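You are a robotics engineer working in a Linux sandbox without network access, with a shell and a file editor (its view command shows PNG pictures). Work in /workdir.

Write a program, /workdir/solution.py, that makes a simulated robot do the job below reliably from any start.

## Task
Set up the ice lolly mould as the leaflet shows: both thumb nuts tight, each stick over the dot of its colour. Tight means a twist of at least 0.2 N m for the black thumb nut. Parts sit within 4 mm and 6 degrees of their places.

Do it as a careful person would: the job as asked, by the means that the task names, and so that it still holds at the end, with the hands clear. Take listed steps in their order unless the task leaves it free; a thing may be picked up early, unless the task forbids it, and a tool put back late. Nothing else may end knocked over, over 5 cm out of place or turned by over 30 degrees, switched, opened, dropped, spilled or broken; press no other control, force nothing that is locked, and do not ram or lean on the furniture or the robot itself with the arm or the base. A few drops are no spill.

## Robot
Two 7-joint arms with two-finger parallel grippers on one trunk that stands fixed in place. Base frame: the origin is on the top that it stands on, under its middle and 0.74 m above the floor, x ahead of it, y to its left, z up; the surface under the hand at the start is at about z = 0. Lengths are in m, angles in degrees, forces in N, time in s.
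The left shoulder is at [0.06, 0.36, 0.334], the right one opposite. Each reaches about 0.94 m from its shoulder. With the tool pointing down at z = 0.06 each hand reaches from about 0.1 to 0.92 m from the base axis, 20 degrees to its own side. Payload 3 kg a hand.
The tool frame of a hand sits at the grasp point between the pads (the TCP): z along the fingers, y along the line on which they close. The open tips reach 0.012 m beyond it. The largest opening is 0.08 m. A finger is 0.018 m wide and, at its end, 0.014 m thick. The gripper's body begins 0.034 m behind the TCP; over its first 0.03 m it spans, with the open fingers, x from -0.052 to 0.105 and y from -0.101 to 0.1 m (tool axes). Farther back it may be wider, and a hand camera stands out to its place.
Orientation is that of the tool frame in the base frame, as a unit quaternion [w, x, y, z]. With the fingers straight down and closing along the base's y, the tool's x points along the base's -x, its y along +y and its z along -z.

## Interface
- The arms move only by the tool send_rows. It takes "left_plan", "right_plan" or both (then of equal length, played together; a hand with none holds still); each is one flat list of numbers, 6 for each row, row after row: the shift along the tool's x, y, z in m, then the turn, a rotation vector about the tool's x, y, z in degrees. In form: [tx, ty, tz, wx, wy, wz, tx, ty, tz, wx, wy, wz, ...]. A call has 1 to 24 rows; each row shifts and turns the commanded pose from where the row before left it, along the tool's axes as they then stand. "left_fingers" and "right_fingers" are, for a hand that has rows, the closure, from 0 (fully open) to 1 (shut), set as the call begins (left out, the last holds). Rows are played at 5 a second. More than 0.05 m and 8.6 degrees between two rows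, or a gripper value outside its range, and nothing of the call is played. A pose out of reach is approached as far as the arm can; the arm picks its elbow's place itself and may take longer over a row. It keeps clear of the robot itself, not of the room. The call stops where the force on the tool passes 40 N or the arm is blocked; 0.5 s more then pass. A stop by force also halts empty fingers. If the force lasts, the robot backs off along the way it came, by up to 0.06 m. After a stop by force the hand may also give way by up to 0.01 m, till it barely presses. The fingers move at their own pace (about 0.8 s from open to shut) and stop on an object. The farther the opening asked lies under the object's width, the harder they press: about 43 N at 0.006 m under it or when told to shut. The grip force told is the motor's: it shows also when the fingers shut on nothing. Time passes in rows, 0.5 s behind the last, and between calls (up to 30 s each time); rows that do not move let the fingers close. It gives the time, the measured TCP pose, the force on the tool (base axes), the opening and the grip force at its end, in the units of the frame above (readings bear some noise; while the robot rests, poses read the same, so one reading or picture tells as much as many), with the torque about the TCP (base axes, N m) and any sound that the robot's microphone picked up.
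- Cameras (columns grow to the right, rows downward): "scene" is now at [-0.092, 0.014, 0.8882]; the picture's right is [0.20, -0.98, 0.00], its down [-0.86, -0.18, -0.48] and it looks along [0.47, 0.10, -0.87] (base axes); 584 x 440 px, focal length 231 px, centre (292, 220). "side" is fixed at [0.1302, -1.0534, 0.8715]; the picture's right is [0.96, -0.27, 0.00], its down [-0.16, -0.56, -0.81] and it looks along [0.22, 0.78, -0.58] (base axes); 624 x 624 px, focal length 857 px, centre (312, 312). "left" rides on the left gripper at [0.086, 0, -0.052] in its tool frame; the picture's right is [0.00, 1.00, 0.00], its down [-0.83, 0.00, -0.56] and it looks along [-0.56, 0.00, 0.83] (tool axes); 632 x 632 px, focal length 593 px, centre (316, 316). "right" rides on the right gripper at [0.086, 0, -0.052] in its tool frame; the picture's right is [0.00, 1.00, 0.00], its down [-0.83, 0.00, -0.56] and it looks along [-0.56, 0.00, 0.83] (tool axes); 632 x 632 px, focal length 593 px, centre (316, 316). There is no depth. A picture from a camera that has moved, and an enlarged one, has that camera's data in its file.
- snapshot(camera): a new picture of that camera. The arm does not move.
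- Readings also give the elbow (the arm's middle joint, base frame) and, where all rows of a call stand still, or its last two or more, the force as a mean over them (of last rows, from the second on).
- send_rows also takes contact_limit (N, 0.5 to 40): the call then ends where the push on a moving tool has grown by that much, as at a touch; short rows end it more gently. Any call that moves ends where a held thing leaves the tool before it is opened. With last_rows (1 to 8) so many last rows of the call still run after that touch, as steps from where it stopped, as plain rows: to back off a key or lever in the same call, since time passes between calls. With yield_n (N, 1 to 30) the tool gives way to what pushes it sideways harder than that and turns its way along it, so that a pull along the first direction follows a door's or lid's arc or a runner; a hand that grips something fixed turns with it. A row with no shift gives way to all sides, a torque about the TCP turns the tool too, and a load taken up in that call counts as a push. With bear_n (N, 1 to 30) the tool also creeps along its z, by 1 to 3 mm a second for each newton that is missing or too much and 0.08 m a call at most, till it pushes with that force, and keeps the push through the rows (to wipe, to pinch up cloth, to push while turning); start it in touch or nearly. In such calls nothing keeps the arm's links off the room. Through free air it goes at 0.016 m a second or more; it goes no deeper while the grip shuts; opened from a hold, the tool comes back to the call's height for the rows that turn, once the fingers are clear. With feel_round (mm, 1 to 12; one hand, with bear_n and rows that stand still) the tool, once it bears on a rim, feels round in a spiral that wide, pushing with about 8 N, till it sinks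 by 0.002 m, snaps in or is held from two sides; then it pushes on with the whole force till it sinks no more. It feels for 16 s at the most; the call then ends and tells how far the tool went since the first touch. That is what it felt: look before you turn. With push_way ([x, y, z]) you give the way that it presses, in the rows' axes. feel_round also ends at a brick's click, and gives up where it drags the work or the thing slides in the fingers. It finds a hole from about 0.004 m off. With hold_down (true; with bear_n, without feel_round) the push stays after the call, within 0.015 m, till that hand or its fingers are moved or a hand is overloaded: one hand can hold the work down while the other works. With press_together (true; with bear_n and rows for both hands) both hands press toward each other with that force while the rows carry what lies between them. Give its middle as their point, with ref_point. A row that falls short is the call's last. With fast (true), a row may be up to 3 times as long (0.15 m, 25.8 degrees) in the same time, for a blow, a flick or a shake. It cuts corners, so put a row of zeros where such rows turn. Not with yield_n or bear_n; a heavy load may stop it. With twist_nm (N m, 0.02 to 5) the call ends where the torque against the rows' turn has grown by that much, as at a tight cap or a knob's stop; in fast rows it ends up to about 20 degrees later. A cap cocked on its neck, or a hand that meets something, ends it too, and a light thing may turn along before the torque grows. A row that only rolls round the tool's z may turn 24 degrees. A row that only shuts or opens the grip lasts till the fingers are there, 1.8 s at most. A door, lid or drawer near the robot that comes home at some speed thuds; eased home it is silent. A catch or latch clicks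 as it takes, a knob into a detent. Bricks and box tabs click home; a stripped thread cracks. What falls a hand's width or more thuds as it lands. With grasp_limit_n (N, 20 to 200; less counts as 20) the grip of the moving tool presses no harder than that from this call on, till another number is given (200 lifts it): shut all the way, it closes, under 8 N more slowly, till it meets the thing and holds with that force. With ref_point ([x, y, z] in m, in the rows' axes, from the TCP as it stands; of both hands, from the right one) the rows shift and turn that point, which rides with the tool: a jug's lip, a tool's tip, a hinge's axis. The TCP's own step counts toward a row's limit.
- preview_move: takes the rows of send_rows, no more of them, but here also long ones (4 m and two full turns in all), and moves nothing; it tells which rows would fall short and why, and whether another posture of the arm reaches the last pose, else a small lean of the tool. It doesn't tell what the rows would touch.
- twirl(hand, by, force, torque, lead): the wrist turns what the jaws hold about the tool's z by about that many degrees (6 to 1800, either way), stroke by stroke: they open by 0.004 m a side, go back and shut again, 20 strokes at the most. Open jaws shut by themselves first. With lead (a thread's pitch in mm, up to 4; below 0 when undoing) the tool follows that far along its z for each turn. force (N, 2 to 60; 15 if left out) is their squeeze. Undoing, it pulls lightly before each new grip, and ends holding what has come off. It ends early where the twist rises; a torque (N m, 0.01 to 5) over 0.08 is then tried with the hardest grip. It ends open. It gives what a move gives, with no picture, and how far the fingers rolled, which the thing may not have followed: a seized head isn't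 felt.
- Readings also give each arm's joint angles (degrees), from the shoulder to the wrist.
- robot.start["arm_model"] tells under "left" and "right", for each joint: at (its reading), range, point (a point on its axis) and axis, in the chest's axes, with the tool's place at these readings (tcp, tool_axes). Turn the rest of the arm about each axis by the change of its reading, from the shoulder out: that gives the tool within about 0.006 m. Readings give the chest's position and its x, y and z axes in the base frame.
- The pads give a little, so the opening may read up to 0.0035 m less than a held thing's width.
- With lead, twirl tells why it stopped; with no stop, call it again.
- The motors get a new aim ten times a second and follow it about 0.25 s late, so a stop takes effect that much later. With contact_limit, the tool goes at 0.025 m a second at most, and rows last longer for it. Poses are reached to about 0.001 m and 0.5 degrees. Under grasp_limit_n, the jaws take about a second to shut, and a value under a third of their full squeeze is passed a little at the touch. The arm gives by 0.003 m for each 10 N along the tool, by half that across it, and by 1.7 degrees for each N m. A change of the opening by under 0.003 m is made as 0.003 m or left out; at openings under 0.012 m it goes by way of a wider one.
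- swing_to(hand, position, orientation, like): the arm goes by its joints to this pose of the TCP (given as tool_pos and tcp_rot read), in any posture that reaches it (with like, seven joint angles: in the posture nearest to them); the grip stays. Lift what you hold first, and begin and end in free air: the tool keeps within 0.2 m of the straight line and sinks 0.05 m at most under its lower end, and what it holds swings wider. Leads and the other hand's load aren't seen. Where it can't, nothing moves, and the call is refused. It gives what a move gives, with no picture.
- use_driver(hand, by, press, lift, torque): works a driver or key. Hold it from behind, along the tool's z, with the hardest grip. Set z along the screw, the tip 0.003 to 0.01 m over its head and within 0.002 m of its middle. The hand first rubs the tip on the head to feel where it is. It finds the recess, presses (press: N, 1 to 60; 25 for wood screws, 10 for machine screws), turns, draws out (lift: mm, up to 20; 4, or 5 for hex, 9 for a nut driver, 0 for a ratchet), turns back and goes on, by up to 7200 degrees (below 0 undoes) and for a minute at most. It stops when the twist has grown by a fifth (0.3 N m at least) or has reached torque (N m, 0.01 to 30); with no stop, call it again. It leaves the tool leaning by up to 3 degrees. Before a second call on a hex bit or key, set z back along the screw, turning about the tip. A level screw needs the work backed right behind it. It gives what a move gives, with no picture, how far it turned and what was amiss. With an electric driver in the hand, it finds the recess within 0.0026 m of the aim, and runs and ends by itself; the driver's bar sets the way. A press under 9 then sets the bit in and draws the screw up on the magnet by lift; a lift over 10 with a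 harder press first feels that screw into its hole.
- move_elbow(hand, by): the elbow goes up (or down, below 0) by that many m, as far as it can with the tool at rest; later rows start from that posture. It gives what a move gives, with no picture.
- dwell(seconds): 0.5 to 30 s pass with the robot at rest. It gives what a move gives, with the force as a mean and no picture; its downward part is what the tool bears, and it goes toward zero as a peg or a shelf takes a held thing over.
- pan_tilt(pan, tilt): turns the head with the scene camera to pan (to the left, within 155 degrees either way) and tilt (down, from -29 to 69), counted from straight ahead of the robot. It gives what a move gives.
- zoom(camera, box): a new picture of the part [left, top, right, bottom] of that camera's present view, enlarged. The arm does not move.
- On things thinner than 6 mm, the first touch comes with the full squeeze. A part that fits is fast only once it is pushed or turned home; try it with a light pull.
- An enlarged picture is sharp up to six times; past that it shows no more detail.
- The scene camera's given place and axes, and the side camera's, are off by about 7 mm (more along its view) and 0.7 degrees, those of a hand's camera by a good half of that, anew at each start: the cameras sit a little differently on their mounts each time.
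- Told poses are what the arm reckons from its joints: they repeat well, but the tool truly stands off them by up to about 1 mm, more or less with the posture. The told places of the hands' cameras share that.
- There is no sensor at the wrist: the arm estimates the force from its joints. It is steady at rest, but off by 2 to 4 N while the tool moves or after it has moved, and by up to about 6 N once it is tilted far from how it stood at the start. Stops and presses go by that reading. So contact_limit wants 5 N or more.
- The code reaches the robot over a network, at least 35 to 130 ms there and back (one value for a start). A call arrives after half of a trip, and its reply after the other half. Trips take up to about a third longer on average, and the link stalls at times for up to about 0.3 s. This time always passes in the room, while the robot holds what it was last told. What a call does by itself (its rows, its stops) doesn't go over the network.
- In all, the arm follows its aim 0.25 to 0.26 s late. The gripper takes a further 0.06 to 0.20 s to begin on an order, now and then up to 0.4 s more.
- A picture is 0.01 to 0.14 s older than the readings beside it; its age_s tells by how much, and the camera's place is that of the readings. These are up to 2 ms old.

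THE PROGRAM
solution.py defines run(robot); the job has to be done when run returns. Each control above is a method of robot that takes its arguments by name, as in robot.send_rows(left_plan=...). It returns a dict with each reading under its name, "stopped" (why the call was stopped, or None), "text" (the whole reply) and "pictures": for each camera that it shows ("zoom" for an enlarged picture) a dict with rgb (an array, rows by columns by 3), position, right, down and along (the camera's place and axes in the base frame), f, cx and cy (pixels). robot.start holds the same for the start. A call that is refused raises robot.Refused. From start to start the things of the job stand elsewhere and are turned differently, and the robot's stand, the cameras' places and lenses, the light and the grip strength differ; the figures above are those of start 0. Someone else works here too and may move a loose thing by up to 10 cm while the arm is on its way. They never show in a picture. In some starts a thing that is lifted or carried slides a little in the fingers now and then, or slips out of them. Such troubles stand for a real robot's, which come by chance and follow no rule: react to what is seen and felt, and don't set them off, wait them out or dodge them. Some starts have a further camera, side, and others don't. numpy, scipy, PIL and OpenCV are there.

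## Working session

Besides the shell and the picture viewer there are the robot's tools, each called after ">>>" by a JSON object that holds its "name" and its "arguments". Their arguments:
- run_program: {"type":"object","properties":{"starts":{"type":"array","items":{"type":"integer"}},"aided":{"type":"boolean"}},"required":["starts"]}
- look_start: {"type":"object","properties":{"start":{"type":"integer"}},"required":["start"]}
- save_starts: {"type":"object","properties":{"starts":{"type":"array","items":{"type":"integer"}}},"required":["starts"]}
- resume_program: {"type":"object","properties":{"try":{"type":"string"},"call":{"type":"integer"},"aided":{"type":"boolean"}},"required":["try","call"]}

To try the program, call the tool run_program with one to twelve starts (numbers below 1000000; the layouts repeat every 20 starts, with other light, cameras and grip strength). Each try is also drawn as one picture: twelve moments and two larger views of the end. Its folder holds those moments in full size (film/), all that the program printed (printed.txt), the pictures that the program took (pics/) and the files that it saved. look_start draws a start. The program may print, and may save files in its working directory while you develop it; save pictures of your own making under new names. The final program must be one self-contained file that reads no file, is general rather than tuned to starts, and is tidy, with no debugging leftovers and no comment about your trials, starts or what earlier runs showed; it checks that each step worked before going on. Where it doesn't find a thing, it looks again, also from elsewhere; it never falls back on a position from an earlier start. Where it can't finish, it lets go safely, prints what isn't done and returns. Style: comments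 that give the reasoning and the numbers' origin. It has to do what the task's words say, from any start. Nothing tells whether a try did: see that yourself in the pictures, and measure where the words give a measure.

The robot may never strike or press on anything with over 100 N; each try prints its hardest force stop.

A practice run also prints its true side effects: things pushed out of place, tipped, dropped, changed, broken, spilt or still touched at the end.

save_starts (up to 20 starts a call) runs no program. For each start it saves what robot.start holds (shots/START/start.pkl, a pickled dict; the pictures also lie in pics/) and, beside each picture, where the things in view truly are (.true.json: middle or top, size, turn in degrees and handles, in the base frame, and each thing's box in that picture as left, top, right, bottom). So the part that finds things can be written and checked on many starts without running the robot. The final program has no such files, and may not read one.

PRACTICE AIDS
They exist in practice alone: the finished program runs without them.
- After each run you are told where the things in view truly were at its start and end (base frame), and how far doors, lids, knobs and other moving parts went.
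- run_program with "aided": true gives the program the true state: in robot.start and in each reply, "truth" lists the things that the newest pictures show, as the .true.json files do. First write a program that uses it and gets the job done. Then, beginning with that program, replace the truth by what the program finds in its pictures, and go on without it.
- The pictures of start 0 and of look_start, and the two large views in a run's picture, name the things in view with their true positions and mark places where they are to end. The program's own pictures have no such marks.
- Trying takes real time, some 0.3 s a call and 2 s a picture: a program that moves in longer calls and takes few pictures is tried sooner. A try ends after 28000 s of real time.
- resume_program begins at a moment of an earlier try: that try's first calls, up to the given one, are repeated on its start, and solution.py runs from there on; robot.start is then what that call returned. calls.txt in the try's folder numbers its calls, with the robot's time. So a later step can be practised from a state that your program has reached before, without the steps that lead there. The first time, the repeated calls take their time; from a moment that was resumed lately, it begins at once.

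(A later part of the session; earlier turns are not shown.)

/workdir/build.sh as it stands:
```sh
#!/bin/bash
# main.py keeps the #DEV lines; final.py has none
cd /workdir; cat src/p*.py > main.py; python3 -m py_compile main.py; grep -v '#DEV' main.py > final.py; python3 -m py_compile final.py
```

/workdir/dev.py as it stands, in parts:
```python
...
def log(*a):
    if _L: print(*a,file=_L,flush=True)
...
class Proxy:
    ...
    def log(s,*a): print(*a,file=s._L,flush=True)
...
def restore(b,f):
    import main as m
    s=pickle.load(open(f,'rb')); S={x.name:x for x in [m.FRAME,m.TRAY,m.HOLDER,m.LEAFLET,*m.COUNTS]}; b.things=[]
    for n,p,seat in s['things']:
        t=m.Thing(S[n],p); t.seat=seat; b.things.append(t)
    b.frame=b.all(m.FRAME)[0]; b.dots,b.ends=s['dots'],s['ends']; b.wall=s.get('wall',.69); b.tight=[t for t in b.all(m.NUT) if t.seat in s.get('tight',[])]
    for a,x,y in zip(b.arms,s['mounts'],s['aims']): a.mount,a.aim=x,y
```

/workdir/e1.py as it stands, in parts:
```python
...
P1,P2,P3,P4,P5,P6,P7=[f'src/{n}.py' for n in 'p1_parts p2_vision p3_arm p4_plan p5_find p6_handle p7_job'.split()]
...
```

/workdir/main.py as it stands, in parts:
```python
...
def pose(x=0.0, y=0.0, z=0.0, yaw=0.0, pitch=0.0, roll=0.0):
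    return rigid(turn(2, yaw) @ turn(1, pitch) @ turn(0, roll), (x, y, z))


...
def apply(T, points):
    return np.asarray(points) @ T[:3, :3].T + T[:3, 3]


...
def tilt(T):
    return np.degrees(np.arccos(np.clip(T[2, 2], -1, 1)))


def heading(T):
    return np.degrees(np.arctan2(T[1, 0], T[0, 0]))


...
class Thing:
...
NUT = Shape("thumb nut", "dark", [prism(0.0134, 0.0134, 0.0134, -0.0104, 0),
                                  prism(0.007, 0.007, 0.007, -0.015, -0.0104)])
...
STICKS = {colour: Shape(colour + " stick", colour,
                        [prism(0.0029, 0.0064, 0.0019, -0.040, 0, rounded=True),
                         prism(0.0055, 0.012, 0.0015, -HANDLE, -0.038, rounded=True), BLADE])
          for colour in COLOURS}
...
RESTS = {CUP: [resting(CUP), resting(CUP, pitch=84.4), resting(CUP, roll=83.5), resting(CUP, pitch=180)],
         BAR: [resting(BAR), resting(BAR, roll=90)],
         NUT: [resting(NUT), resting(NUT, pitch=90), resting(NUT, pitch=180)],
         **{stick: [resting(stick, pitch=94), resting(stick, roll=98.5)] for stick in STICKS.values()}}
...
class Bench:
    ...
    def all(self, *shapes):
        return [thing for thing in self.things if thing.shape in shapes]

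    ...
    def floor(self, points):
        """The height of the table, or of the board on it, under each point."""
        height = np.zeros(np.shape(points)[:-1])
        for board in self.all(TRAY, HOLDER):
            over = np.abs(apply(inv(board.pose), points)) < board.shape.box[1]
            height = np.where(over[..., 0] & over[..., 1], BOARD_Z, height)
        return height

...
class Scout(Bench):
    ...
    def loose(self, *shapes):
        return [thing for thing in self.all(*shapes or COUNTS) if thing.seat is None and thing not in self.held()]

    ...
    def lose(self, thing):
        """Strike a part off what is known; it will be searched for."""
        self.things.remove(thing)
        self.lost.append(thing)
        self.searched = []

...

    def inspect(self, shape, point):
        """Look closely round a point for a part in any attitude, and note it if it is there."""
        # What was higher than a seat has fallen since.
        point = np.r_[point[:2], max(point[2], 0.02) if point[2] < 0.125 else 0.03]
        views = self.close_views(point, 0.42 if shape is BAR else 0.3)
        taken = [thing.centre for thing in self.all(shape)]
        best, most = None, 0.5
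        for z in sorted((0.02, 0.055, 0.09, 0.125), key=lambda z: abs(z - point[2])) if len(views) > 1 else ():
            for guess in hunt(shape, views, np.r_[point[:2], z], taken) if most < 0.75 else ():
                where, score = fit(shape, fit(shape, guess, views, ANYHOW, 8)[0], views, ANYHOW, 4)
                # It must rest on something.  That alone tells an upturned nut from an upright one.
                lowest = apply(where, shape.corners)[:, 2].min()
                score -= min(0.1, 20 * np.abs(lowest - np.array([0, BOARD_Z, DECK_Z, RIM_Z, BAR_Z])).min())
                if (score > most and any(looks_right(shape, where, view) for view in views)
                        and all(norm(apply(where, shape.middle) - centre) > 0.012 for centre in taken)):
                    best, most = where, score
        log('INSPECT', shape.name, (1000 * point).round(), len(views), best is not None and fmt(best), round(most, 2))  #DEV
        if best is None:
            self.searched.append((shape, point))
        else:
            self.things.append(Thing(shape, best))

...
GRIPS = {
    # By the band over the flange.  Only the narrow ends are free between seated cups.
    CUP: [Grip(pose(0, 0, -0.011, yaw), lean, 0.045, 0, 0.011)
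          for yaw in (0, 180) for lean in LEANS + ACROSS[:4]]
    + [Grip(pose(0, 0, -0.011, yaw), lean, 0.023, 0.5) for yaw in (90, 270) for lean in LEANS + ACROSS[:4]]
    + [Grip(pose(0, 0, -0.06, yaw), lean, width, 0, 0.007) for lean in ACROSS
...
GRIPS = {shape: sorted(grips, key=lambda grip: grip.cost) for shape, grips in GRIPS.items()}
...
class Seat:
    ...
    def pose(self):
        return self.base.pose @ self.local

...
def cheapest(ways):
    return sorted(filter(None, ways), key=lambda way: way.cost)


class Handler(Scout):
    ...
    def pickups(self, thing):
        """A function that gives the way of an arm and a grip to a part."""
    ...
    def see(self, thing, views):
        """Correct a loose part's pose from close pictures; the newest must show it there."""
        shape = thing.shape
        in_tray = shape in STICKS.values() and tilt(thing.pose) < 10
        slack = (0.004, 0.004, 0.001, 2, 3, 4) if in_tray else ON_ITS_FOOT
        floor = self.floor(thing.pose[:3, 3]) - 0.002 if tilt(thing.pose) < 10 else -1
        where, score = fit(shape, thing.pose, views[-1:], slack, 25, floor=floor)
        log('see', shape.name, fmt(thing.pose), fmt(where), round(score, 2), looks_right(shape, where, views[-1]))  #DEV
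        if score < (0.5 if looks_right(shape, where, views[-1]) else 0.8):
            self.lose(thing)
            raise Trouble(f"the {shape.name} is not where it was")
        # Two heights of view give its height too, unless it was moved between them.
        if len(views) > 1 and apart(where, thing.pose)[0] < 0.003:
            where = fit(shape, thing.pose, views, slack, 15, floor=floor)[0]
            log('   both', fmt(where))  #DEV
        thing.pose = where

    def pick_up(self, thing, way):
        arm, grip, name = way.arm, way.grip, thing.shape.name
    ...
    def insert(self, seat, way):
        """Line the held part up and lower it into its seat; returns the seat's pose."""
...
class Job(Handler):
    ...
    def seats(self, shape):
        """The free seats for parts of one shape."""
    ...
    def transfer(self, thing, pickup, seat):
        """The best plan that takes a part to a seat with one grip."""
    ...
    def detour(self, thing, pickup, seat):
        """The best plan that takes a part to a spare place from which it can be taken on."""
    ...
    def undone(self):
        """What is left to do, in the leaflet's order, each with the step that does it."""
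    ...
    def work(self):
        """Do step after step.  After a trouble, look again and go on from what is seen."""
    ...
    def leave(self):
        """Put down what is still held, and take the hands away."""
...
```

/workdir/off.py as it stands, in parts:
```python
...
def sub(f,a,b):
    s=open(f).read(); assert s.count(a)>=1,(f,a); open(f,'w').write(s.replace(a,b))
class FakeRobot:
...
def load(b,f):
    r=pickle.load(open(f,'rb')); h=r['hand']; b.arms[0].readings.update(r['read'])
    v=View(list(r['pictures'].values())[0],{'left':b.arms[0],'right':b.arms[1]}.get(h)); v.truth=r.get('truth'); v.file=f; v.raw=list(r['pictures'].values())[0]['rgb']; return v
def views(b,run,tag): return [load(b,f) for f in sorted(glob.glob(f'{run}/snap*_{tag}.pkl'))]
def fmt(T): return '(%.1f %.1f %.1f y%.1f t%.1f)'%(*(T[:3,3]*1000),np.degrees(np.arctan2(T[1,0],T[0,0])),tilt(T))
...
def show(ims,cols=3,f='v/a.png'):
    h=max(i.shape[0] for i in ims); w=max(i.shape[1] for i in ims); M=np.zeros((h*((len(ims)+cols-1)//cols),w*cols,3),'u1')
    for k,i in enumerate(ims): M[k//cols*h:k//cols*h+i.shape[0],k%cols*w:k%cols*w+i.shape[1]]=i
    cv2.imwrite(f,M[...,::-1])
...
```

View /workdir/v/a.png

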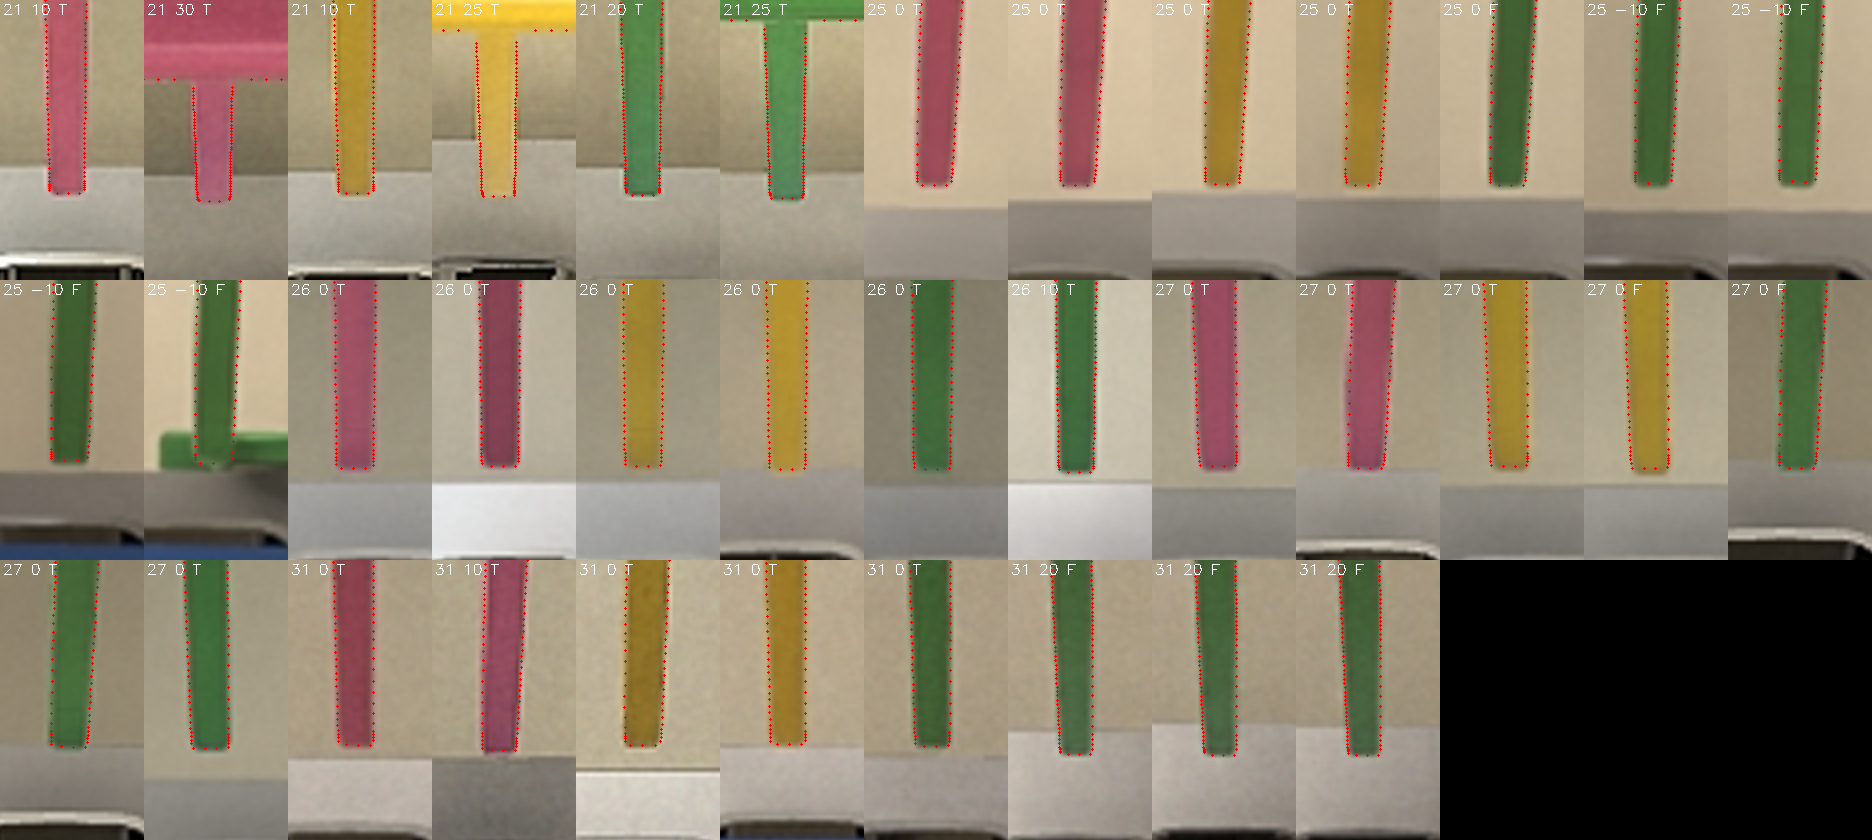

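```bash
cd /workdir && cat > sol_mess.py <<'EOF'
import sys,traceback,os
os.environ['OMP_NUM_THREADS']='1'
sys.path.insert(0,'/workdir')
import main,dev
from main import *
def run(robot):
    robot=dev.Proxy(robot)
    b=Job(robot); dev.restore(b,'/workdir/runs/019_start31/state0985.pkl')
    for a in b.arms: a.aim=a.tool
    for t in b.all(*STICKS.values())+[min(b.all(NUT),key=lambda t:t.pose[0,3])]: b.lose(t)
    try:
        b.work(); b.leave(); print(b.undone())
    except Exception: dev.log('CRASH',traceback.format_exc()); print(traceback.format_exc()[-600:])
EOF
cp sol_mess.py solution.py
```

```text
(no output)
```

>>> {"name": "resume_program", "arguments": {"try": "019_start31", "call": 973, "aided": true}}

```text
start 31: the program ran to its end; ended at 2453 s after 515 calls; force stops 0; side effects: none; picture: runs/021_start31/film.png
truly, at the start (base frame, m): lolly mould frame middle [0.262, -0.105, 0.056], turned -149.0 degrees; lolly mould cup middle [0.094, 0.103, 0.041], turned 73.0 degrees; lolly stick middle [0.345, -0.382, 0.055], turned -85.0 degrees; lolly mould cup middle [0.146, 0.222, 0.041], turned -40.0 degrees; lolly stick middle [0.419, -0.315, 0.055], turned -85.0 degrees; lolly mould cup middle [0.377, 0.065, 0.041], turned 177.0 degrees; lolly stick middle [0.35, -0.441, 0.055], turned -85.0 degrees; lolly mould cup middle [0.548, 0.319, 0.041], turned 20.0 degrees; lolly stick middle [0.425, -0.375, 0.055], turned -85.0 degrees; lolly mould cup middle [0.237, 0.44, 0.041], turned -58.0 degrees; lolly stick middle [0.43, -0.435, 0.055], turned -85.0 degrees; lolly mould cup middle [0.382, 0.423, 0.041], turned 158.0 degrees; lolly stick middle [0.34, -0.322, 0.055], turned -85.0 degrees; stick guide bar middle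 [0.335, -0.506, 0.034], turned 5.0 degrees; black thumb nut middle [0.236, -0.344, 0.028], turned -85.0 degrees; black thumb nut middle [0.243, -0.423, 0.028], turned -85.0 degrees
truly, at the end (base frame, m): lolly mould frame middle [0.352, -0.041, 0.056], turned -138.0 degrees; lolly mould cup middle [0.391, -0.004, 0.05], turned -137.0 degrees; lolly stick middle [0.276, -0.119, 0.117], turned 43.0 degrees; lolly mould cup middle [0.365, -0.029, 0.05], turned 42.0 degrees; lolly stick middle [0.288, -0.025, 0.05], turned 37.0 degrees; lolly mould cup middle [0.418, 0.021, 0.05], turned -137.0 degrees; lolly stick middle [0.157, 0.041, 0.006], turned 118.0 degrees; lolly mould cup middle [0.285, -0.101, 0.05], turned -138.0 degrees; lolly stick middle [0.249, 0.063, 0.006], turned 167.0 degrees; lolly mould cup middle [0.312, -0.077, 0.05], turned 42.0 degrees; lolly stick middle [0.241, -0.249, 0.006], turned 14.0 degrees; lolly mould cup middle [0.338, -0.052, 0.05], turned 43.0 degrees; lolly stick middle [0.058, -0.111, 0.006], turned -158.0 degrees; stick guide bar middle [0.352, -0.04, 0.095], turned 42.0 degrees; black thumb nut middle [0.259, -0.126, 0.114], turned 33.0 degrees; black thumb nut middle [0.445, 0.044, 0.107], turned -170.0 degrees
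Trouble: the thumb nut does not go in.
Trouble: no hand gets over the thumb nut.
Trouble: no hand gets over the thumb nut.
Trouble: no hand gets over the thumb nut.
Trouble: no hand gets over the thumb nut.
Trouble: no hand gets over the thumb nut.
Trouble: no hand gets over the thumb nut.
Trouble: no hand gets over the thumb nut.
Trouble: no hand gets over the thumb nut.
[('a thumb nut is not tight', <bound method Job.tighten of <main.Job object at 0x7f3bbbe11400>>, <main.Thing object at 0x7f3bd1303c50>), ('a pink stick is not in its place', <bound method Job.advance of <main.Job object at 0x7f3bbbe11400>>, <main.Shape object at 0x7f3bbbdd5490>), ('a pink stick is not in its place', <bound method Job.advance of <main.Job object at 0x7f3bbbe11400>>, <main.Shape object at 0x7f3bbbdd5490>), ('a yellow stick is not in its place', <bound method Job.advance of <main.Job object at 0x7f3bbbe11400>>, <main.Shape object at 0x7f3bbbd9ae00>), ('a yellow stick is not in its place', <bound method Job.advance of <main.Job object at 0x7f3bbbe11400>>, <main.Shape object at 0x7f3bbbd9ae00>), ('a green stick is not in its place', <bound method Job.advance of <main.Job object at 0x7f3bbbe11400>>, <main.Shape object at 0x7f3bbbd9af10>), ('a green stick is not in its place', <bound method Job.advance of <main.Job object at 0x7f3bbbe11400>>, <main.Shape object at 0x7f3bbbd9af10>)]
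```

```bash
cd /workdir; grep -E '^(INSPECT|PLAN|DETOUR|TROUBLE|review|entry|felt|see|held|sits|lowered)|REFUSED' runs/021_start31/log.txt | cut -c1-200 | head -70; grep STOCK runs/021_start31/log.txt | head -3; tail -1 runs/021_start31/log.txt
```

```text
review frame (268.5 -92.5 0.0 y34.4 t0.0) (351.7 -41.1 -0.4 y42.7 t0.0) 0.95703125
INSPECT thumb nut [ 166. -164.   20.] 3 (165.5 -164.4 15.4 y30.9 t1.3) 0.97
INSPECT pink stick [255.  58.  20.] 3 (298.3 50.9 3.4 y-154.4 t93.9) 0.98
INSPECT pink stick [256.  63.  20.] 3 False 0.5
INSPECT pink stick [ 259. -172.   20.] 3 (295.1 -149.8 80.2 y43.3 t137.4) 0.75
INSPECT yellow stick [  71. -115.   20.] 3 (105.3 -92.8 3.8 y-111.7 t93.4) 1.0
INSPECT yellow stick [  74. -103.   20.] 3 False 0.5
INSPECT yellow stick [284. -32.  20.] 3 (279.7 -10.1 3.1 y-144.3 t160.0) 0.92
INSPECT green stick [ 246. -251.   20.] 3 (289.5 -236.2 3.0 y-132.4 t93.9) 0.92
INSPECT green stick [162.  34.  20.] 3 (180.0 -4.1 2.9 y69.9 t93.9) 0.88
PLAN thumb nut left 0.6 2.0 0 0 0 (0.0 0.0 -13.0 y-135.0 t0.0) (165.5 -164.4 15.4 y30.9 t1.3)
see thumb nut (165.5 -164.4 15.4 y30.9 t1.3) (165.0 -163.9 16.0 y29.4 t1.3) 0.89 True
see thumb nut (165.0 -163.9 16.0 y29.4 t1.3) (164.3 -164.2 15.8 y26.0 t1.3) 0.93 True
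held thumb nut [-1.9 -0.9  0.9] [-0.1 -1.4  0.1] 0.91
held thumb nut [-1.9 -0.8  0.8] [-0.  -1.6  0. ] 0.78
held thumb nut [-1.7 -0.9  0.7] [ 0.  -0.5  0.1] 0.84
held thumb nut [-1.8 -0.8  0.8] [-0.1 -1.5  0.1] 0.81
held thumb nut [-1.9 -0.8  0.8] [-0.1 -1.   0.1] 0.83
held thumb nut [-1.9 -0.8  0.8] [-0.2 -1.2  0.1] 0.81
held thumb nut [-2.2 -0.9  1.1] [-0.1 -1.1  0.1] 0.76
entry (0, 0) -8.6
felt -8.2
held thumb nut [-2.1 -1.   1. ] [-0.1 -1.4  0.1] 0.85
held thumb nut [-2.1 -0.9  1. ] [ 0.  -1.4  0. ] 0.82
held thumb nut [-2.2 -0.9  1.1] [ 0.  -1.5  0. ] 0.82
held thumb nut [-2.1 -0.9  1.1] [-0.  -1.4  0.1] 0.85
held thumb nut [-2.1 -0.9  1.1] [-0.  -1.4  0.1] 0.85
held thumb nut [-2.1 -0.9  1. ] [ 0.  -1.5  0.1] 0.85
held thumb nut [-2.1 -0.9  1.1] [ 0.  -1.5  0.1] 0.85
entry (1.3, 0.7) -8.2
felt -7.8
held thumb nut [-2.1 -0.9  1. ] [-0.  -1.5  0.1] 0.85
held thumb nut [-2.1 -0.9  1.1] [-0.1 -1.4  0. ] 0.82
held thumb nut [-2.1 -0.9  1.1] [-0.1 -1.4  0. ] 0.82
held thumb nut [-2.1 -0.9  1.1] [-0.1 -1.4  0. ] 0.82
held thumb nut [-2.2 -0.9  1.1] [-0.1 -1.4  0. ] 0.82
held thumb nut [-2.1 -0.9  1.1] [-0.1 -1.4  0. ] 0.85
held thumb nut [-2.1 -0.9  1.1] [-0.1 -1.3  0.1] 0.88
entry (-1.3, -0.7) -8.5
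felt -9.0
held thumb nut [-1.9 -0.9  1. ] [-0.2 -1.1  0.1] 0.85
held thumb nut [-1.9 -0.9  1. ] [-0.2 -0.9  0.1] 0.94
held thumb nut [-1.9 -0.9  1. ] [-0.2 -0.8  0.1] 0.94
held thumb nut [-1.9 -0.9  1. ] [-0.2 -0.9  0.1] 0.97
held thumb nut [-2.  -0.9  1. ] [-0.2 -0.9  0.1] 0.97
held thumb nut [-1.9 -0.9  1. ] [-0.2 -0.9  0.1] 0.94
held thumb nut [-1.9 -0.9  1. ] [-0.2 -0.8  0.1] 0.94
entry (2.6, -0.7) -7.7
felt -6.8
held thumb nut [-1.9 -0.9  0.9] [-0.2 -1.   0. ] 0.88
held thumb nut [-1.6 -1.   0.8] [-0.1 -0.6  0. ] 0.91
held thumb nut [-1.9 -0.9  1. ] [-0.2 -0.9  0.1] 0.94
held thumb nut [-1.7 -1.   0.9] [-0.1 -0.9  0. ] 0.88
held thumb nut [-1.9 -0.9  1. ] [-0.2 -0.9  0. ] 1.0
held thumb nut [-1.9 -0.9  1. ] [-0.2 -0.9  0. ] 0.97
held thumb nut [-1.6 -1.   0.8] [-0.1 -0.6  0. ] 0.88
entry (-2.6, 0.7) -9.2
felt -8.9
TROUBLE the thumb nut does not go in
review frame (350.7 -40.9 0.0 y42.7 t0.0) (351.6 -40.8 -1.3 y42.6 t0.0) 0.9724409448818898
INSPECT pink stick [273. -85.  20.] 3 (299.8 -144.2 80.6 y44.3 t137.0) 0.81
DETOUR thumb nut left 0 0.3 0 (0.0 0.0 -13.0 y-135.0 t0.0) (319.7 -92.2 228.3 y-54.5 t10.0) (240.0 -10.0 15.0 y75.0 t0.0)
held thumb nut [-1.1 -0.9  0.3] [-0.   0.9  0.1] 0.54
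held thumb nut [-1.8 -0.9  0.9] [-0.2 -0.8  0. ] 0.94
PLAN thumb nut left 3.1 3.2 -10 0 0 (0.0 0.0 -13.0 y-120.0 t0.0) (240.0 -10.0 15.0 y75.0 t0.0)
see thumb nut (240.0 -10.0 15.0 y75.0 t0.0) (240.8 -11.4 15.3 y74.4 t0.0) 0.84 True
see thumb nut (240.8 -11.4 15.3 y74.4 t0.0) (240.8 -11.9 15.7 y74.2 t0.0) 0.66 True
held thumb nut [-0.3 -0.1  0.5] [ 1.1 -0.5 -0.3] 0.72
held thumb nut [ 0.8 -0.5 -0.1] [ 0.2 -0.4 -0.1] 0.43
held thumb nut [ 0.8  0.  -0.5] [0.3 0.8 0. ] 0.44
STOCK leaflet(521.0 -51.0 0.0 y-3.0 t0.0) frame(351.7 -41.1 0.0 y42.7 t0.0) cup holder(344.9 232.6 20.6 y90.6 t0.0) tray(327.9 -416.3 21.2 y94.9 t0.0) thumb nut(165.5 -164.4 15.4 y30.9 t1.3) pink stick(298.3 50.9 3.4 y-154.4 t93.9) pink stick(295.1 -149.8 80.2 y43.3 t137.4) yellow stick(105.3 -92.8 3.8 y-111.7 t93.4) yellow stick(279.7 -10.1 3.1 y-144.3 t160.0) green stick(289.5 -236.2 3.0 y-132.4 t93.9) green stick(180.0 -4.1 2.9 y69.9 t93.9)
STOCK leaflet(521.0 -51.0 0.0 y-3.0 t0.0) frame(351.6 -40.8 0.0 y42.6 t0.0) thumb nut(319.7 -92.2 228.3 y-54.5 t10.0) pink stick(298.3 50.9 3.4 y-154.4 t93.9) yellow stick(105.3 -92.8 3.8 y-111.7 t93.4) yellow stick(279.7 -10.1 3.1 y-144.3 t160.0) green stick(289.5 -236.2 3.0 y-132.4 t93.9) green stick(180.0 -4.1 2.9 y69.9 t93.9) cup holder(344.4 233.2 21.2 y90.6 t0.0) tray(327.3 -416.6 20.9 y94.9 t0.0) pink stick(299.8 -144.2 80.6 y44.3 t137.0)
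STOCK leaflet(521.0 -51.0 0.0 y-3.0 t0.0) frame(351.6 -40.5 0.0 y42.6 t0.0) pink stick(298.3 50.9 3.4 y-154.4 t93.9) yellow stick(105.3 -92.8 3.8 y-111.7 t93.4) yellow stick(279.7 -10.1 3.1 y-144.3 t160.0) green stick(289.5 -236.2 3.0 y-132.4 t93.9) green stick(180.0 -4.1 2.9 y69.9 t93.9) pink stick(299.8 -144.2 80.6 y44.3 t137.0) cup holder(344.7 232.9 20.5 y90.6 t0.0) tray(327.8 -416.3 21.1 y95.0 t0.0)
  #515 2453.2 (1206) swing_to r  p[0.236, -0.8441, 0.3171] F[-0.6, 1.6, 1.8] g0.015/0.1 q[30, -16, -94, 116, -16, 75, 0]
```

View /workdir/runs/021_start31/film.png

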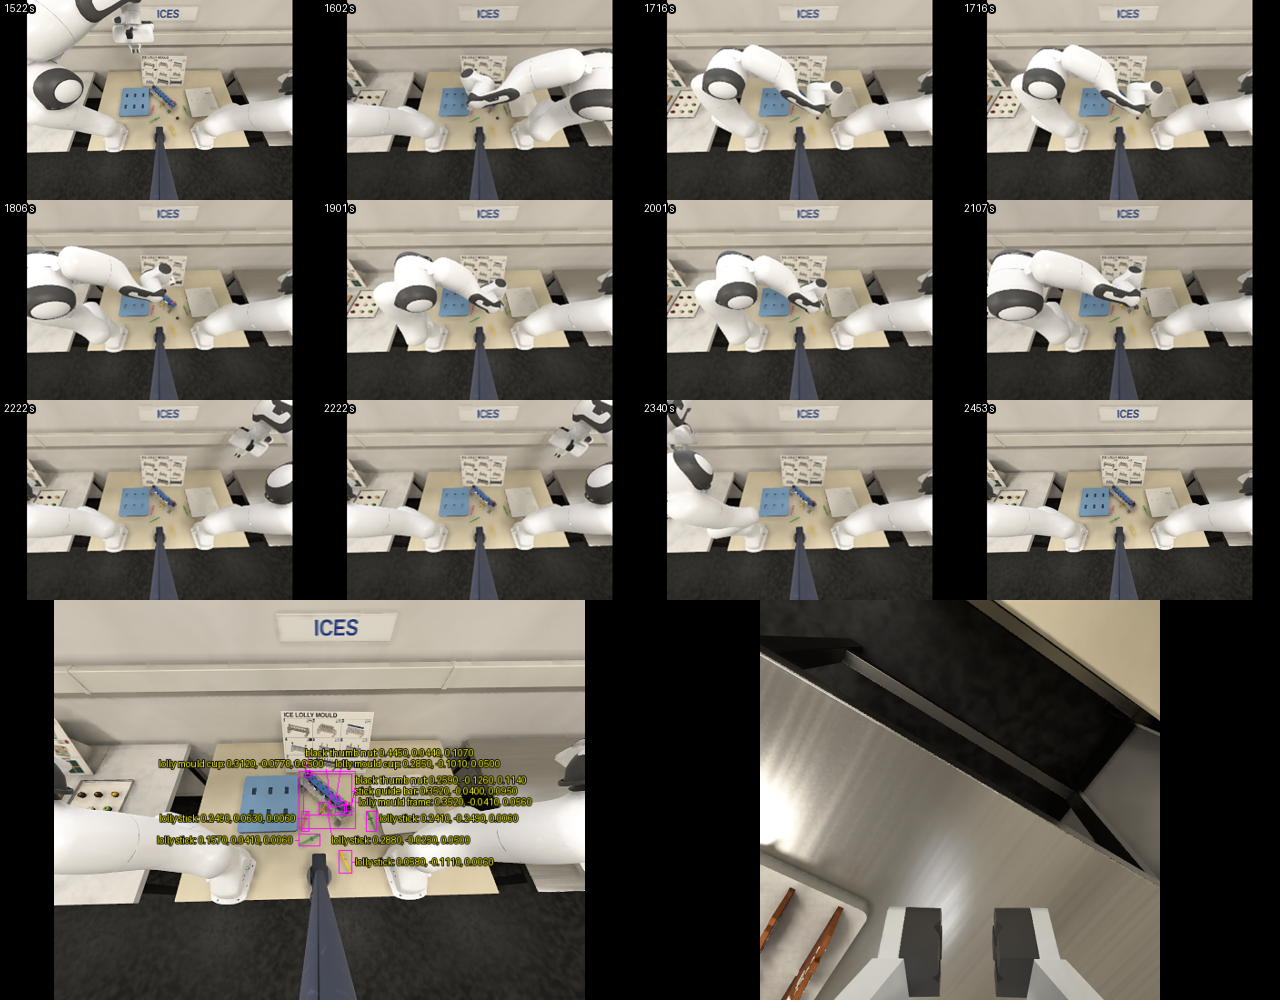

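```bash
cd /workdir && ls runs/021_start31/state* | head -1 && cat > sol_mess.py <<'EOF'
import sys,traceback,os,glob
os.environ['OMP_NUM_THREADS']='1'
sys.path.insert(0,'/workdir')
import main,dev
from main import *
def run(robot):
    robot=dev.Proxy(robot)
    b=Job(robot); dev.restore(b,sorted(glob.glob('/workdir/runs/021_start31/state*'))[0])
    for a in b.arms: a.aim=a.tool
    for t in b.loose(NUT): t.seat=0
    b.tight=b.all(NUT)
    rv=b.review; n=[0]
    def review():
        n[0]+=1
        if n[0]>5: raise RuntimeError('enough')
        if n[0]>1: rv()
    b.review=review
    try:
        b.work(); b.leave(); print([u[0] for u in b.undone()])
    except Exception: dev.log('CRASH',traceback.format_exc()); print(traceback.format_exc()[-300:])
EOF
cp sol_mess.py solution.py; export OMP_NUM_THREADS=1; cat > t3.py <<'EOF'
from off import *
run='runs/021_start31'
b=Job(FakeRobot(run)); dev.restore(b,sorted(glob.glob(run+'/state*'))[0]); dev._L=sys.stdout
for th in b.loose(*STICKS.values()):
    t=time.time(); pk=b.pickups(th)
    ups=cheapest(pk(a,g) for a in b.arms for g in GRIPS[th.shape])
    print(th.shape.name,fmt(th.pose),'ups',[(u.arm.side[0],u.grip.lean,u.grip.width,round(u.cost)) for u in ups[:6]])
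    for seat in b.seats(th.shape):
        c,u,d=b.transfer(th,pk,seat); k='direct'
        if not u: c,u,d=b.detour(th,pk,seat); k='detour'
        print('   seat',seat.index,k,round(c,1),u and (u.arm.side,u.grip.lean,u.grip.width,fmt(u.grip.at),d.short,fmt(d.where)),round(time.time()-t))
EOF
python3 t3.py
```

```text
runs/021_start31/state0141.pkl
pink stick (298.3 50.9 3.4 y-154.4 t93.9) ups [('r', -90, 0.0095, 7), ('l', -90, 0.0095, 8), ('r', 110, 0.0095, 8), ('r', 110, 0.013, 8), ('r', -110, 0.013, 9), ('r', -110, 0.0095, 9)]
   seat 2 detour 27.0 ('left', -90, 0.0095, '(0.0 0.0 -68.0 y0.0 t0.0)', 0.0, '(540.0 460.9 2.8 y-90.0 t94.0)') 3
   seat 5 detour 23.4 ('left', -90, 0.0095, '(0.0 0.0 -68.0 y0.0 t0.0)', 0.0, '(540.0 460.9 2.8 y-90.0 t94.0)') 7
pink stick (295.1 -149.8 80.2 y43.3 t137.4) ups [('r', -70, 0.006, 5), ('l', -90, 0.006, 7), ('l', 90, 0.006, 7), ('r', -90, 0.006, 7), ('r', 90, 0.006, 7), ('l', 110, 0.006, 7)]
   seat 2 direct 9.9 ('right', -70, 0.006, '(0.0 0.0 -20.0 y-90.0 t0.0)', 0, '(338.4 -53.3 141.0 y-137.3 t0.0)') 0
   seat 5 direct 13.2 ('right', -70, 0.006, '(0.0 0.0 -20.0 y-90.0 t0.0)', 0, '(417.8 19.9 141.0 y-137.3 t0.0)') 0
yellow stick (105.3 -92.8 3.8 y-111.7 t93.4) ups []
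   seat 0 detour inf None 1
   seat 4 detour inf None 4
yellow stick (279.7 -10.1 3.1 y-144.3 t160.0) ups [('r', -130, 0.006, 9), ('l', -130, 0.006, 14)]
   seat 0 detour inf None 1
   seat 4 detour inf None 4
green stick (289.5 -236.2 3.0 y-132.4 t93.9) ups [('l', 90, 0.0095, 8), ('l', 90, 0.0095, 9), ('l', -90, 0.0095, 11), ('l', 110, 0.0095, 13)]
   seat 1 detour 28.6 ('left', 90, 0.0095, '(0.0 0.0 -100.0 y180.0 t0.0)', 0.0, '(540.0 370.9 2.8 y-90.0 t94.0)') 3
   seat 3 detour 26.8 ('left', 90, 0.0095, '(0.0 0.0 -100.0 y180.0 t0.0)', 0.0, '(540.0 370.9 2.8 y-90.0 t94.0)') 6
green stick (180.0 -4.1 2.9 y69.9 t93.9) ups []
   seat 1 detour inf None 2
   seat 3 detour inf None 4
```

```bash
cd /workdir && export OMP_NUM_THREADS=1 && cat > e2.py <<'EOF'
from e1 import *
sub(P5,'''    def inspect(self''','''    def settled(self, shape, where):
        """The pose made exact, if the part lies flat.  How a thin part is rolled is hard to see."""
        centre = apply(where, shape.middle)
        for rest, spin in itertools.product(RESTS[shape], (0, 180)):
            rest = rest @ pose(yaw=spin)
            flat = pose(*centre[:2], self.floor(centre), heading(where @ inv(rest))) @ rest
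            if norm(apply(flat, shape.corners) - apply(where, shape.corners), axis=1).max() < 0.004:
                return flat
        return where

    def inspect(self''')
sub(P5,'self.things.append(Thing(shape, best))','self.things.append(Thing(shape, self.settled(shape, best)))')
sub(P6,'''        thing.pose = where

    def pick_up''','''        thing.pose = self.settled(shape, where) if tilt(where) > 45 else where

    def pick_up''')
sub('t3.py','for th in b.loose(*STICKS.values()):\n','for th in b.loose(): th.pose=b.settled(th.shape,th.pose)\nfor th in b.loose(*STICKS.values()):\n')
sub('sol_mess.py','    for t in b.loose(NUT)','    for th in b.loose(): th.pose=b.settled(th.shape,th.pose)\n    for t in b.loose(NUT)')
EOF
python3 e2.py && ./build.sh && python3 t3.py
```

```text
pink stick (298.4 51.1 2.8 y167.0 t94.0) ups [('r', -90, 0.0095, 7), ('l', -90, 0.0095, 8), ('r', 110, 0.013, 9), ('r', 110, 0.0095, 9), ('r', -110, 0.013, 9), ('r', -110, 0.0095, 9)]
   seat 2 detour 26.6 ('left', -90, 0.0095, '(0.0 0.0 -68.0 y0.0 t0.0)', 0.0, '(540.0 460.9 2.8 y-90.0 t94.0)') 3
   seat 5 detour 23.1 ('left', -90, 0.0095, '(0.0 0.0 -68.0 y0.0 t0.0)', 0.0, '(540.0 460.9 2.8 y-90.0 t94.0)') 7
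pink stick (295.1 -149.8 80.2 y43.3 t137.4) ups [('r', -70, 0.006, 5), ('l', -90, 0.006, 7), ('l', 90, 0.006, 7), ('r', -90, 0.006, 7), ('r', 90, 0.006, 7), ('l', 110, 0.006, 7)]
   seat 2 direct 9.9 ('right', -70, 0.006, '(0.0 0.0 -20.0 y-90.0 t0.0)', 0, '(338.4 -53.3 141.0 y-137.3 t0.0)') 0
   seat 5 direct 13.2 ('right', -70, 0.006, '(0.0 0.0 -20.0 y-90.0 t0.0)', 0, '(417.8 19.9 141.0 y-137.3 t0.0)') 0
yellow stick (105.2 -92.6 2.8 y-158.1 t94.0) ups []
   seat 0 detour inf None 1
   seat 4 detour inf None 4
yellow stick (279.7 -10.1 3.1 y-144.3 t160.0) ups [('r', -130, 0.006, 9), ('l', -130, 0.006, 14)]
   seat 0 detour inf None 1
   seat 4 detour inf None 4
green stick (289.5 -236.1 2.8 y-165.4 t94.0) ups [('l', 90, 0.0095, 7), ('l', 90, 0.0095, 8), ('l', -90, 0.0095, 10), ('l', 110, 0.0095, 14)]
   seat 1 detour 28.3 ('left', 90, 0.0095, '(0.0 0.0 -100.0 y180.0 t0.0)', 0.0, '(540.0 370.9 2.8 y-90.0 t94.0)') 3
   seat 3 detour 26.5 ('left', 90, 0.0095, '(0.0 0.0 -100.0 y180.0 t0.0)', 0.0, '(540.0 370.9 2.8 y-90.0 t94.0)') 6
green stick (179.8 -4.2 2.8 y117.3 t94.0) ups [('l', -70, 0.013, 11), ('r', -70, 0.013, 14)]
   seat 1 detour 30.1 ('left', -70, 0.013, '(0.0 0.0 -26.0 y0.0 t0.0)', 0.0, '(410.9 410.0 2.8 y180.0 t94.0)') 3
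   seat 3 detour 28.6 ('left', -70, 0.013, '(0.0 0.0 -26.0 y0.0 t0.0)', 0.0, '(540.0 370.9 2.8 y-90.0 t94.0)') 6
```

```bash
cd /workdir && cp sol_mess.py solution.py
```

```text
(no output)
```

>>> {"name": "resume_program", "arguments": {"try": "019_start31", "call": 973, "aided": true}}

```text
start 31: the program ran to its end; ended at 1734 s after 127 calls; force stops 0; side effects: lm stick0 is still touched; picture: runs/022_start31/film.png
truly, at the start (base frame, m): lolly mould frame middle [0.262, -0.105, 0.056], turned -149.0 degrees; lolly mould cup middle [0.094, 0.103, 0.041], turned 73.0 degrees; lolly stick middle [0.345, -0.382, 0.055], turned -85.0 degrees; lolly mould cup middle [0.146, 0.222, 0.041], turned -40.0 degrees; lolly stick middle [0.419, -0.315, 0.055], turned -85.0 degrees; lolly mould cup middle [0.377, 0.065, 0.041], turned 177.0 degrees; lolly stick middle [0.35, -0.441, 0.055], turned -85.0 degrees; lolly mould cup middle [0.548, 0.319, 0.041], turned 20.0 degrees; lolly stick middle [0.425, -0.375, 0.055], turned -85.0 degrees; lolly mould cup middle [0.237, 0.44, 0.041], turned -58.0 degrees; lolly stick middle [0.43, -0.435, 0.055], turned -85.0 degrees; lolly mould cup middle [0.382, 0.423, 0.041], turned 158.0 degrees; lolly stick middle [0.34, -0.322, 0.055], turned -85.0 degrees; stick guide bar middle [0.335, -0.506, 0.034], turned 5.0 degrees; black thumb nut middle [0.236, -0.344, 0.028], turned -85.0 degrees; black thumb nut middle [0.243, -0.423, 0.028], turned -85.0 degrees
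truly, at the end (base frame, m): lolly mould frame middle [0.352, -0.041, 0.056], turned -137.0 degrees; lolly mould cup middle [0.391, -0.004, 0.05], turned -137.0 degrees; lolly stick middle [0.415, -0.136, 0.236], turned -137.0 degrees; lolly mould cup middle [0.365, -0.029, 0.05], turned 42.0 degrees; lolly stick middle [0.288, -0.025, 0.05], turned 37.0 degrees; lolly mould cup middle [0.418, 0.02, 0.05], turned -137.0 degrees; lolly stick middle [0.157, 0.041, 0.006], turned 118.0 degrees; lolly mould cup middle [0.286, -0.101, 0.05], turned -137.0 degrees; lolly stick middle [0.249, 0.063, 0.006], turned 167.0 degrees; lolly mould cup middle [0.312, -0.077, 0.05], turned 43.0 degrees; lolly stick middle [0.241, -0.249, 0.006], turned 14.0 degrees; lolly mould cup middle [0.338, -0.053, 0.05], turned 43.0 degrees; lolly stick middle [0.058, -0.111, 0.006], turned -158.0 degrees; stick guide bar middle [0.352, -0.04, 0.095], turned 43.0 degrees; black thumb nut middle [0.166, -0.164, 0.008], turned -101.0 degrees; black thumb nut middle [0.444, 0.044, 0.107], turned -170.0 degrees
Trouble: the guide bar is not where it was.
Trouble: the guide bar is not where it was.
Trouble: the guide bar is not where it was.
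Trouble: the guide bar is not where it was.
Trouble: the guide bar is not where it was.
b.work(); b.leave(); print([u[0] for u in b.undone()])
    ~~~~~~^^
  File "/workdir/main.py", line 2091, in work
    self.review()
    ~~~~~~~~~~~^^
  File "solution.py", line 16, in review
    if n[0]>5: raise RuntimeError('enough')
               ^^^^^^^^^^^^^^^^^^^^^^^^^^^^
RuntimeError: enough
```

```bash
cd /workdir; export OMP_NUM_THREADS=1; W=170 ./ln 022_start31 0 24; cat > sn <<'EOF'
#!/usr/bin/env python3
"""sn RUN n n n : raw snapshots, upright, in v/a.png"""
import sys,os; sys.path.insert(0,'/workdir')
from off import *
ims=[]; S=int(os.environ.get('S',420))
for n in sys.argv[2:]:
    r=pickle.load(open(glob.glob(f'runs/{sys.argv[1]}/snap{int(n):04d}_*')[0],'rb'))
    im=cv2.resize(list(r['pictures'].values())[0]['rgb'][::-1,::-1],(S,S),interpolation=cv2.INTER_AREA); cv2.putText(im,n,(2,14),0,.5,(255,0,0)); ims.append(im)
show(ims,int(os.environ.get('C',3)))
EOF
chmod +x sn; ./sn 022_start31 $(ls runs/022_start31 | grep stick.pkl | head -3 | cut -c5-8)
```

```text
PLAN pink stick right 4.9 5.0 -70 0 2 (0.0 0.0 -20.0 y-90.0 t0.0) (295.1 -149.8 80.2 y43.3 t137.4)
#1 1524.4 rows r {'lim': 200 'fingers': 0.725} p[0.2364 -0.8443 0.3178] F[0.8 2.0 -0.6] g0.0219/0.1 q[30 -16 -95 116 -16 75 0]
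#2 1526.8 swing_to l  p[0.4907 0.5204 0.4605] F[0.9 -0.4 -0.4] g0.015/0.1 q[25 -10 -44 106 1 98 15]
#3 1528.9 swing_to l  p[0.2361 0.8447 0.3176] F[0.1 -1.0 -0.4] g0.015/0.0 q[30 -16 -95 116 -15 75 0]
#4 1532.5 swing_to r  p[0.3693 -0.2256 0.1652] F[1.5 2.4 -0.7] g0.0219/0.0 q[-7 13 7 140 41 86 22]
#5 1533.3 rows r  p[0.3702 -0.2255 0.1654] F[0.8 2.8 -1.0] g0.0219/0.0 q[-7 13 7 140 41 86 22]
see pink stick (295.1 -149.8 80.2 y43.3 t137.4) (295.3 -149.9 79.5 y43.2 t137.4) 1.0 True
#7 1534.9 rows r  p[0.2972 -0.1504 0.1266] F[0.3 1.9 -0.4] g0.0219/0.1 q[0 12 14 151 53 75 19]
#8 1535.7 rows r  p[0.2972 -0.1504 0.1266] F[0.1 2.0 -0.5] g0.0219/0.0 q[0 12 14 151 53 75 19]
see pink stick (295.3 -149.9 79.5 y43.2 t137.4) (295.0 -150.0 79.1 y43.3 t137.4) 0.95 True
 both (295.1 -150.0 79.2 y43.4 t137.4)
#10 1538.1 rows r {'contact_limit': 8} p[0.2964 -0.1512 0.0906] F[-0.3 2.0 0.1] g0.0219/0.0 q[0 19 13 149 53 71 15]
#11 1539.3 rows r {'lim': 200 'fingers': 1.0} p[0.2964 -0.1511 0.0907] F[0.7 2.0 0.2] g0.0054/27.0 q[0 19 13 149 53 71 15]
#12 1540.4 rows r  p[0.2966 -0.1505 0.121] F[0.5 2.4 -2.2] g0.0054/26.8 q[0 13 14 151 53 74 18]
#13 1541.8 rows r  p[0.3699 -0.226 0.1652] F[0.1 4.3 -1.4] g0.0054/27.1 q[-7 13 7 140 41 87 22]
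 REFUSED swing_to it found no way there; nothing moved {'position': [0.421 -0.143 0.245] 'like': [-18.079 11.526 26.752 130.601 47.793 90.969 -146.0]}
#14 1544.5 swing_to r  p[0.3991 -0.1855 0.2016] F[1.6 0.5 -3.0] g0.0054/27.2 q[-9 12 13 135 45 90 -62]
#15 1547.2 swing_to r  p[0.4205 -0.1429 0.2449] F[-1.0 3.5 -0.4] g0.0054/27.1 q[-16 11 25 131 48 91 -146]
#16 1548.0 rows r  p[0.4205 -0.143 0.2449] F[-0.9 3.5 -0.3] g0.0054/27.3 q[-16 11 25 131 48 91 -146]
held pink stick [-0.1 -0.1  0.1] [0.3 0.3 0. ] 1.0
base guide bar (351.7 -41.1 99.0 y42.7 t0.0) (351.7 -41.1 99.0 y42.7 t0.0) 0.0
TROUBLE the guide bar is not where it was
#19 1549.5 rows r  p[0.4212 -0.1431 0.2794] F[-0.1 3.4 -2.3] g0.0054/26.5 q[-16 7 24 130 49 95 -144]
#20 1555.2 swing_to r  p[0.2363 -0.844 0.3173] F[0.9 -1.6 0.1] g0.0054/26.6 q[30 -15 -95 116 -15 75 0]
#21 1558.6 swing_to l  p[0.3925 0.6194 0.5285] F[2.1 -0.4 0.1] g0.015/0.1 q[-27 -4 -1 94 -18 120 -33]
#22 1559.3 rows l  p[0.3921 0.6199 0.5285] F[1.7 -0.5 0.1] g0.015/0.1 q[-27 -4 -2 94 -18 120 -33]
#24 1561.0 swing_to l  p[0.3922 0.3695 0.5286] F[1.3 -0.9 -2.3] g0.015/0.0 q[-4 -16 2 105 0 125 -2]
```

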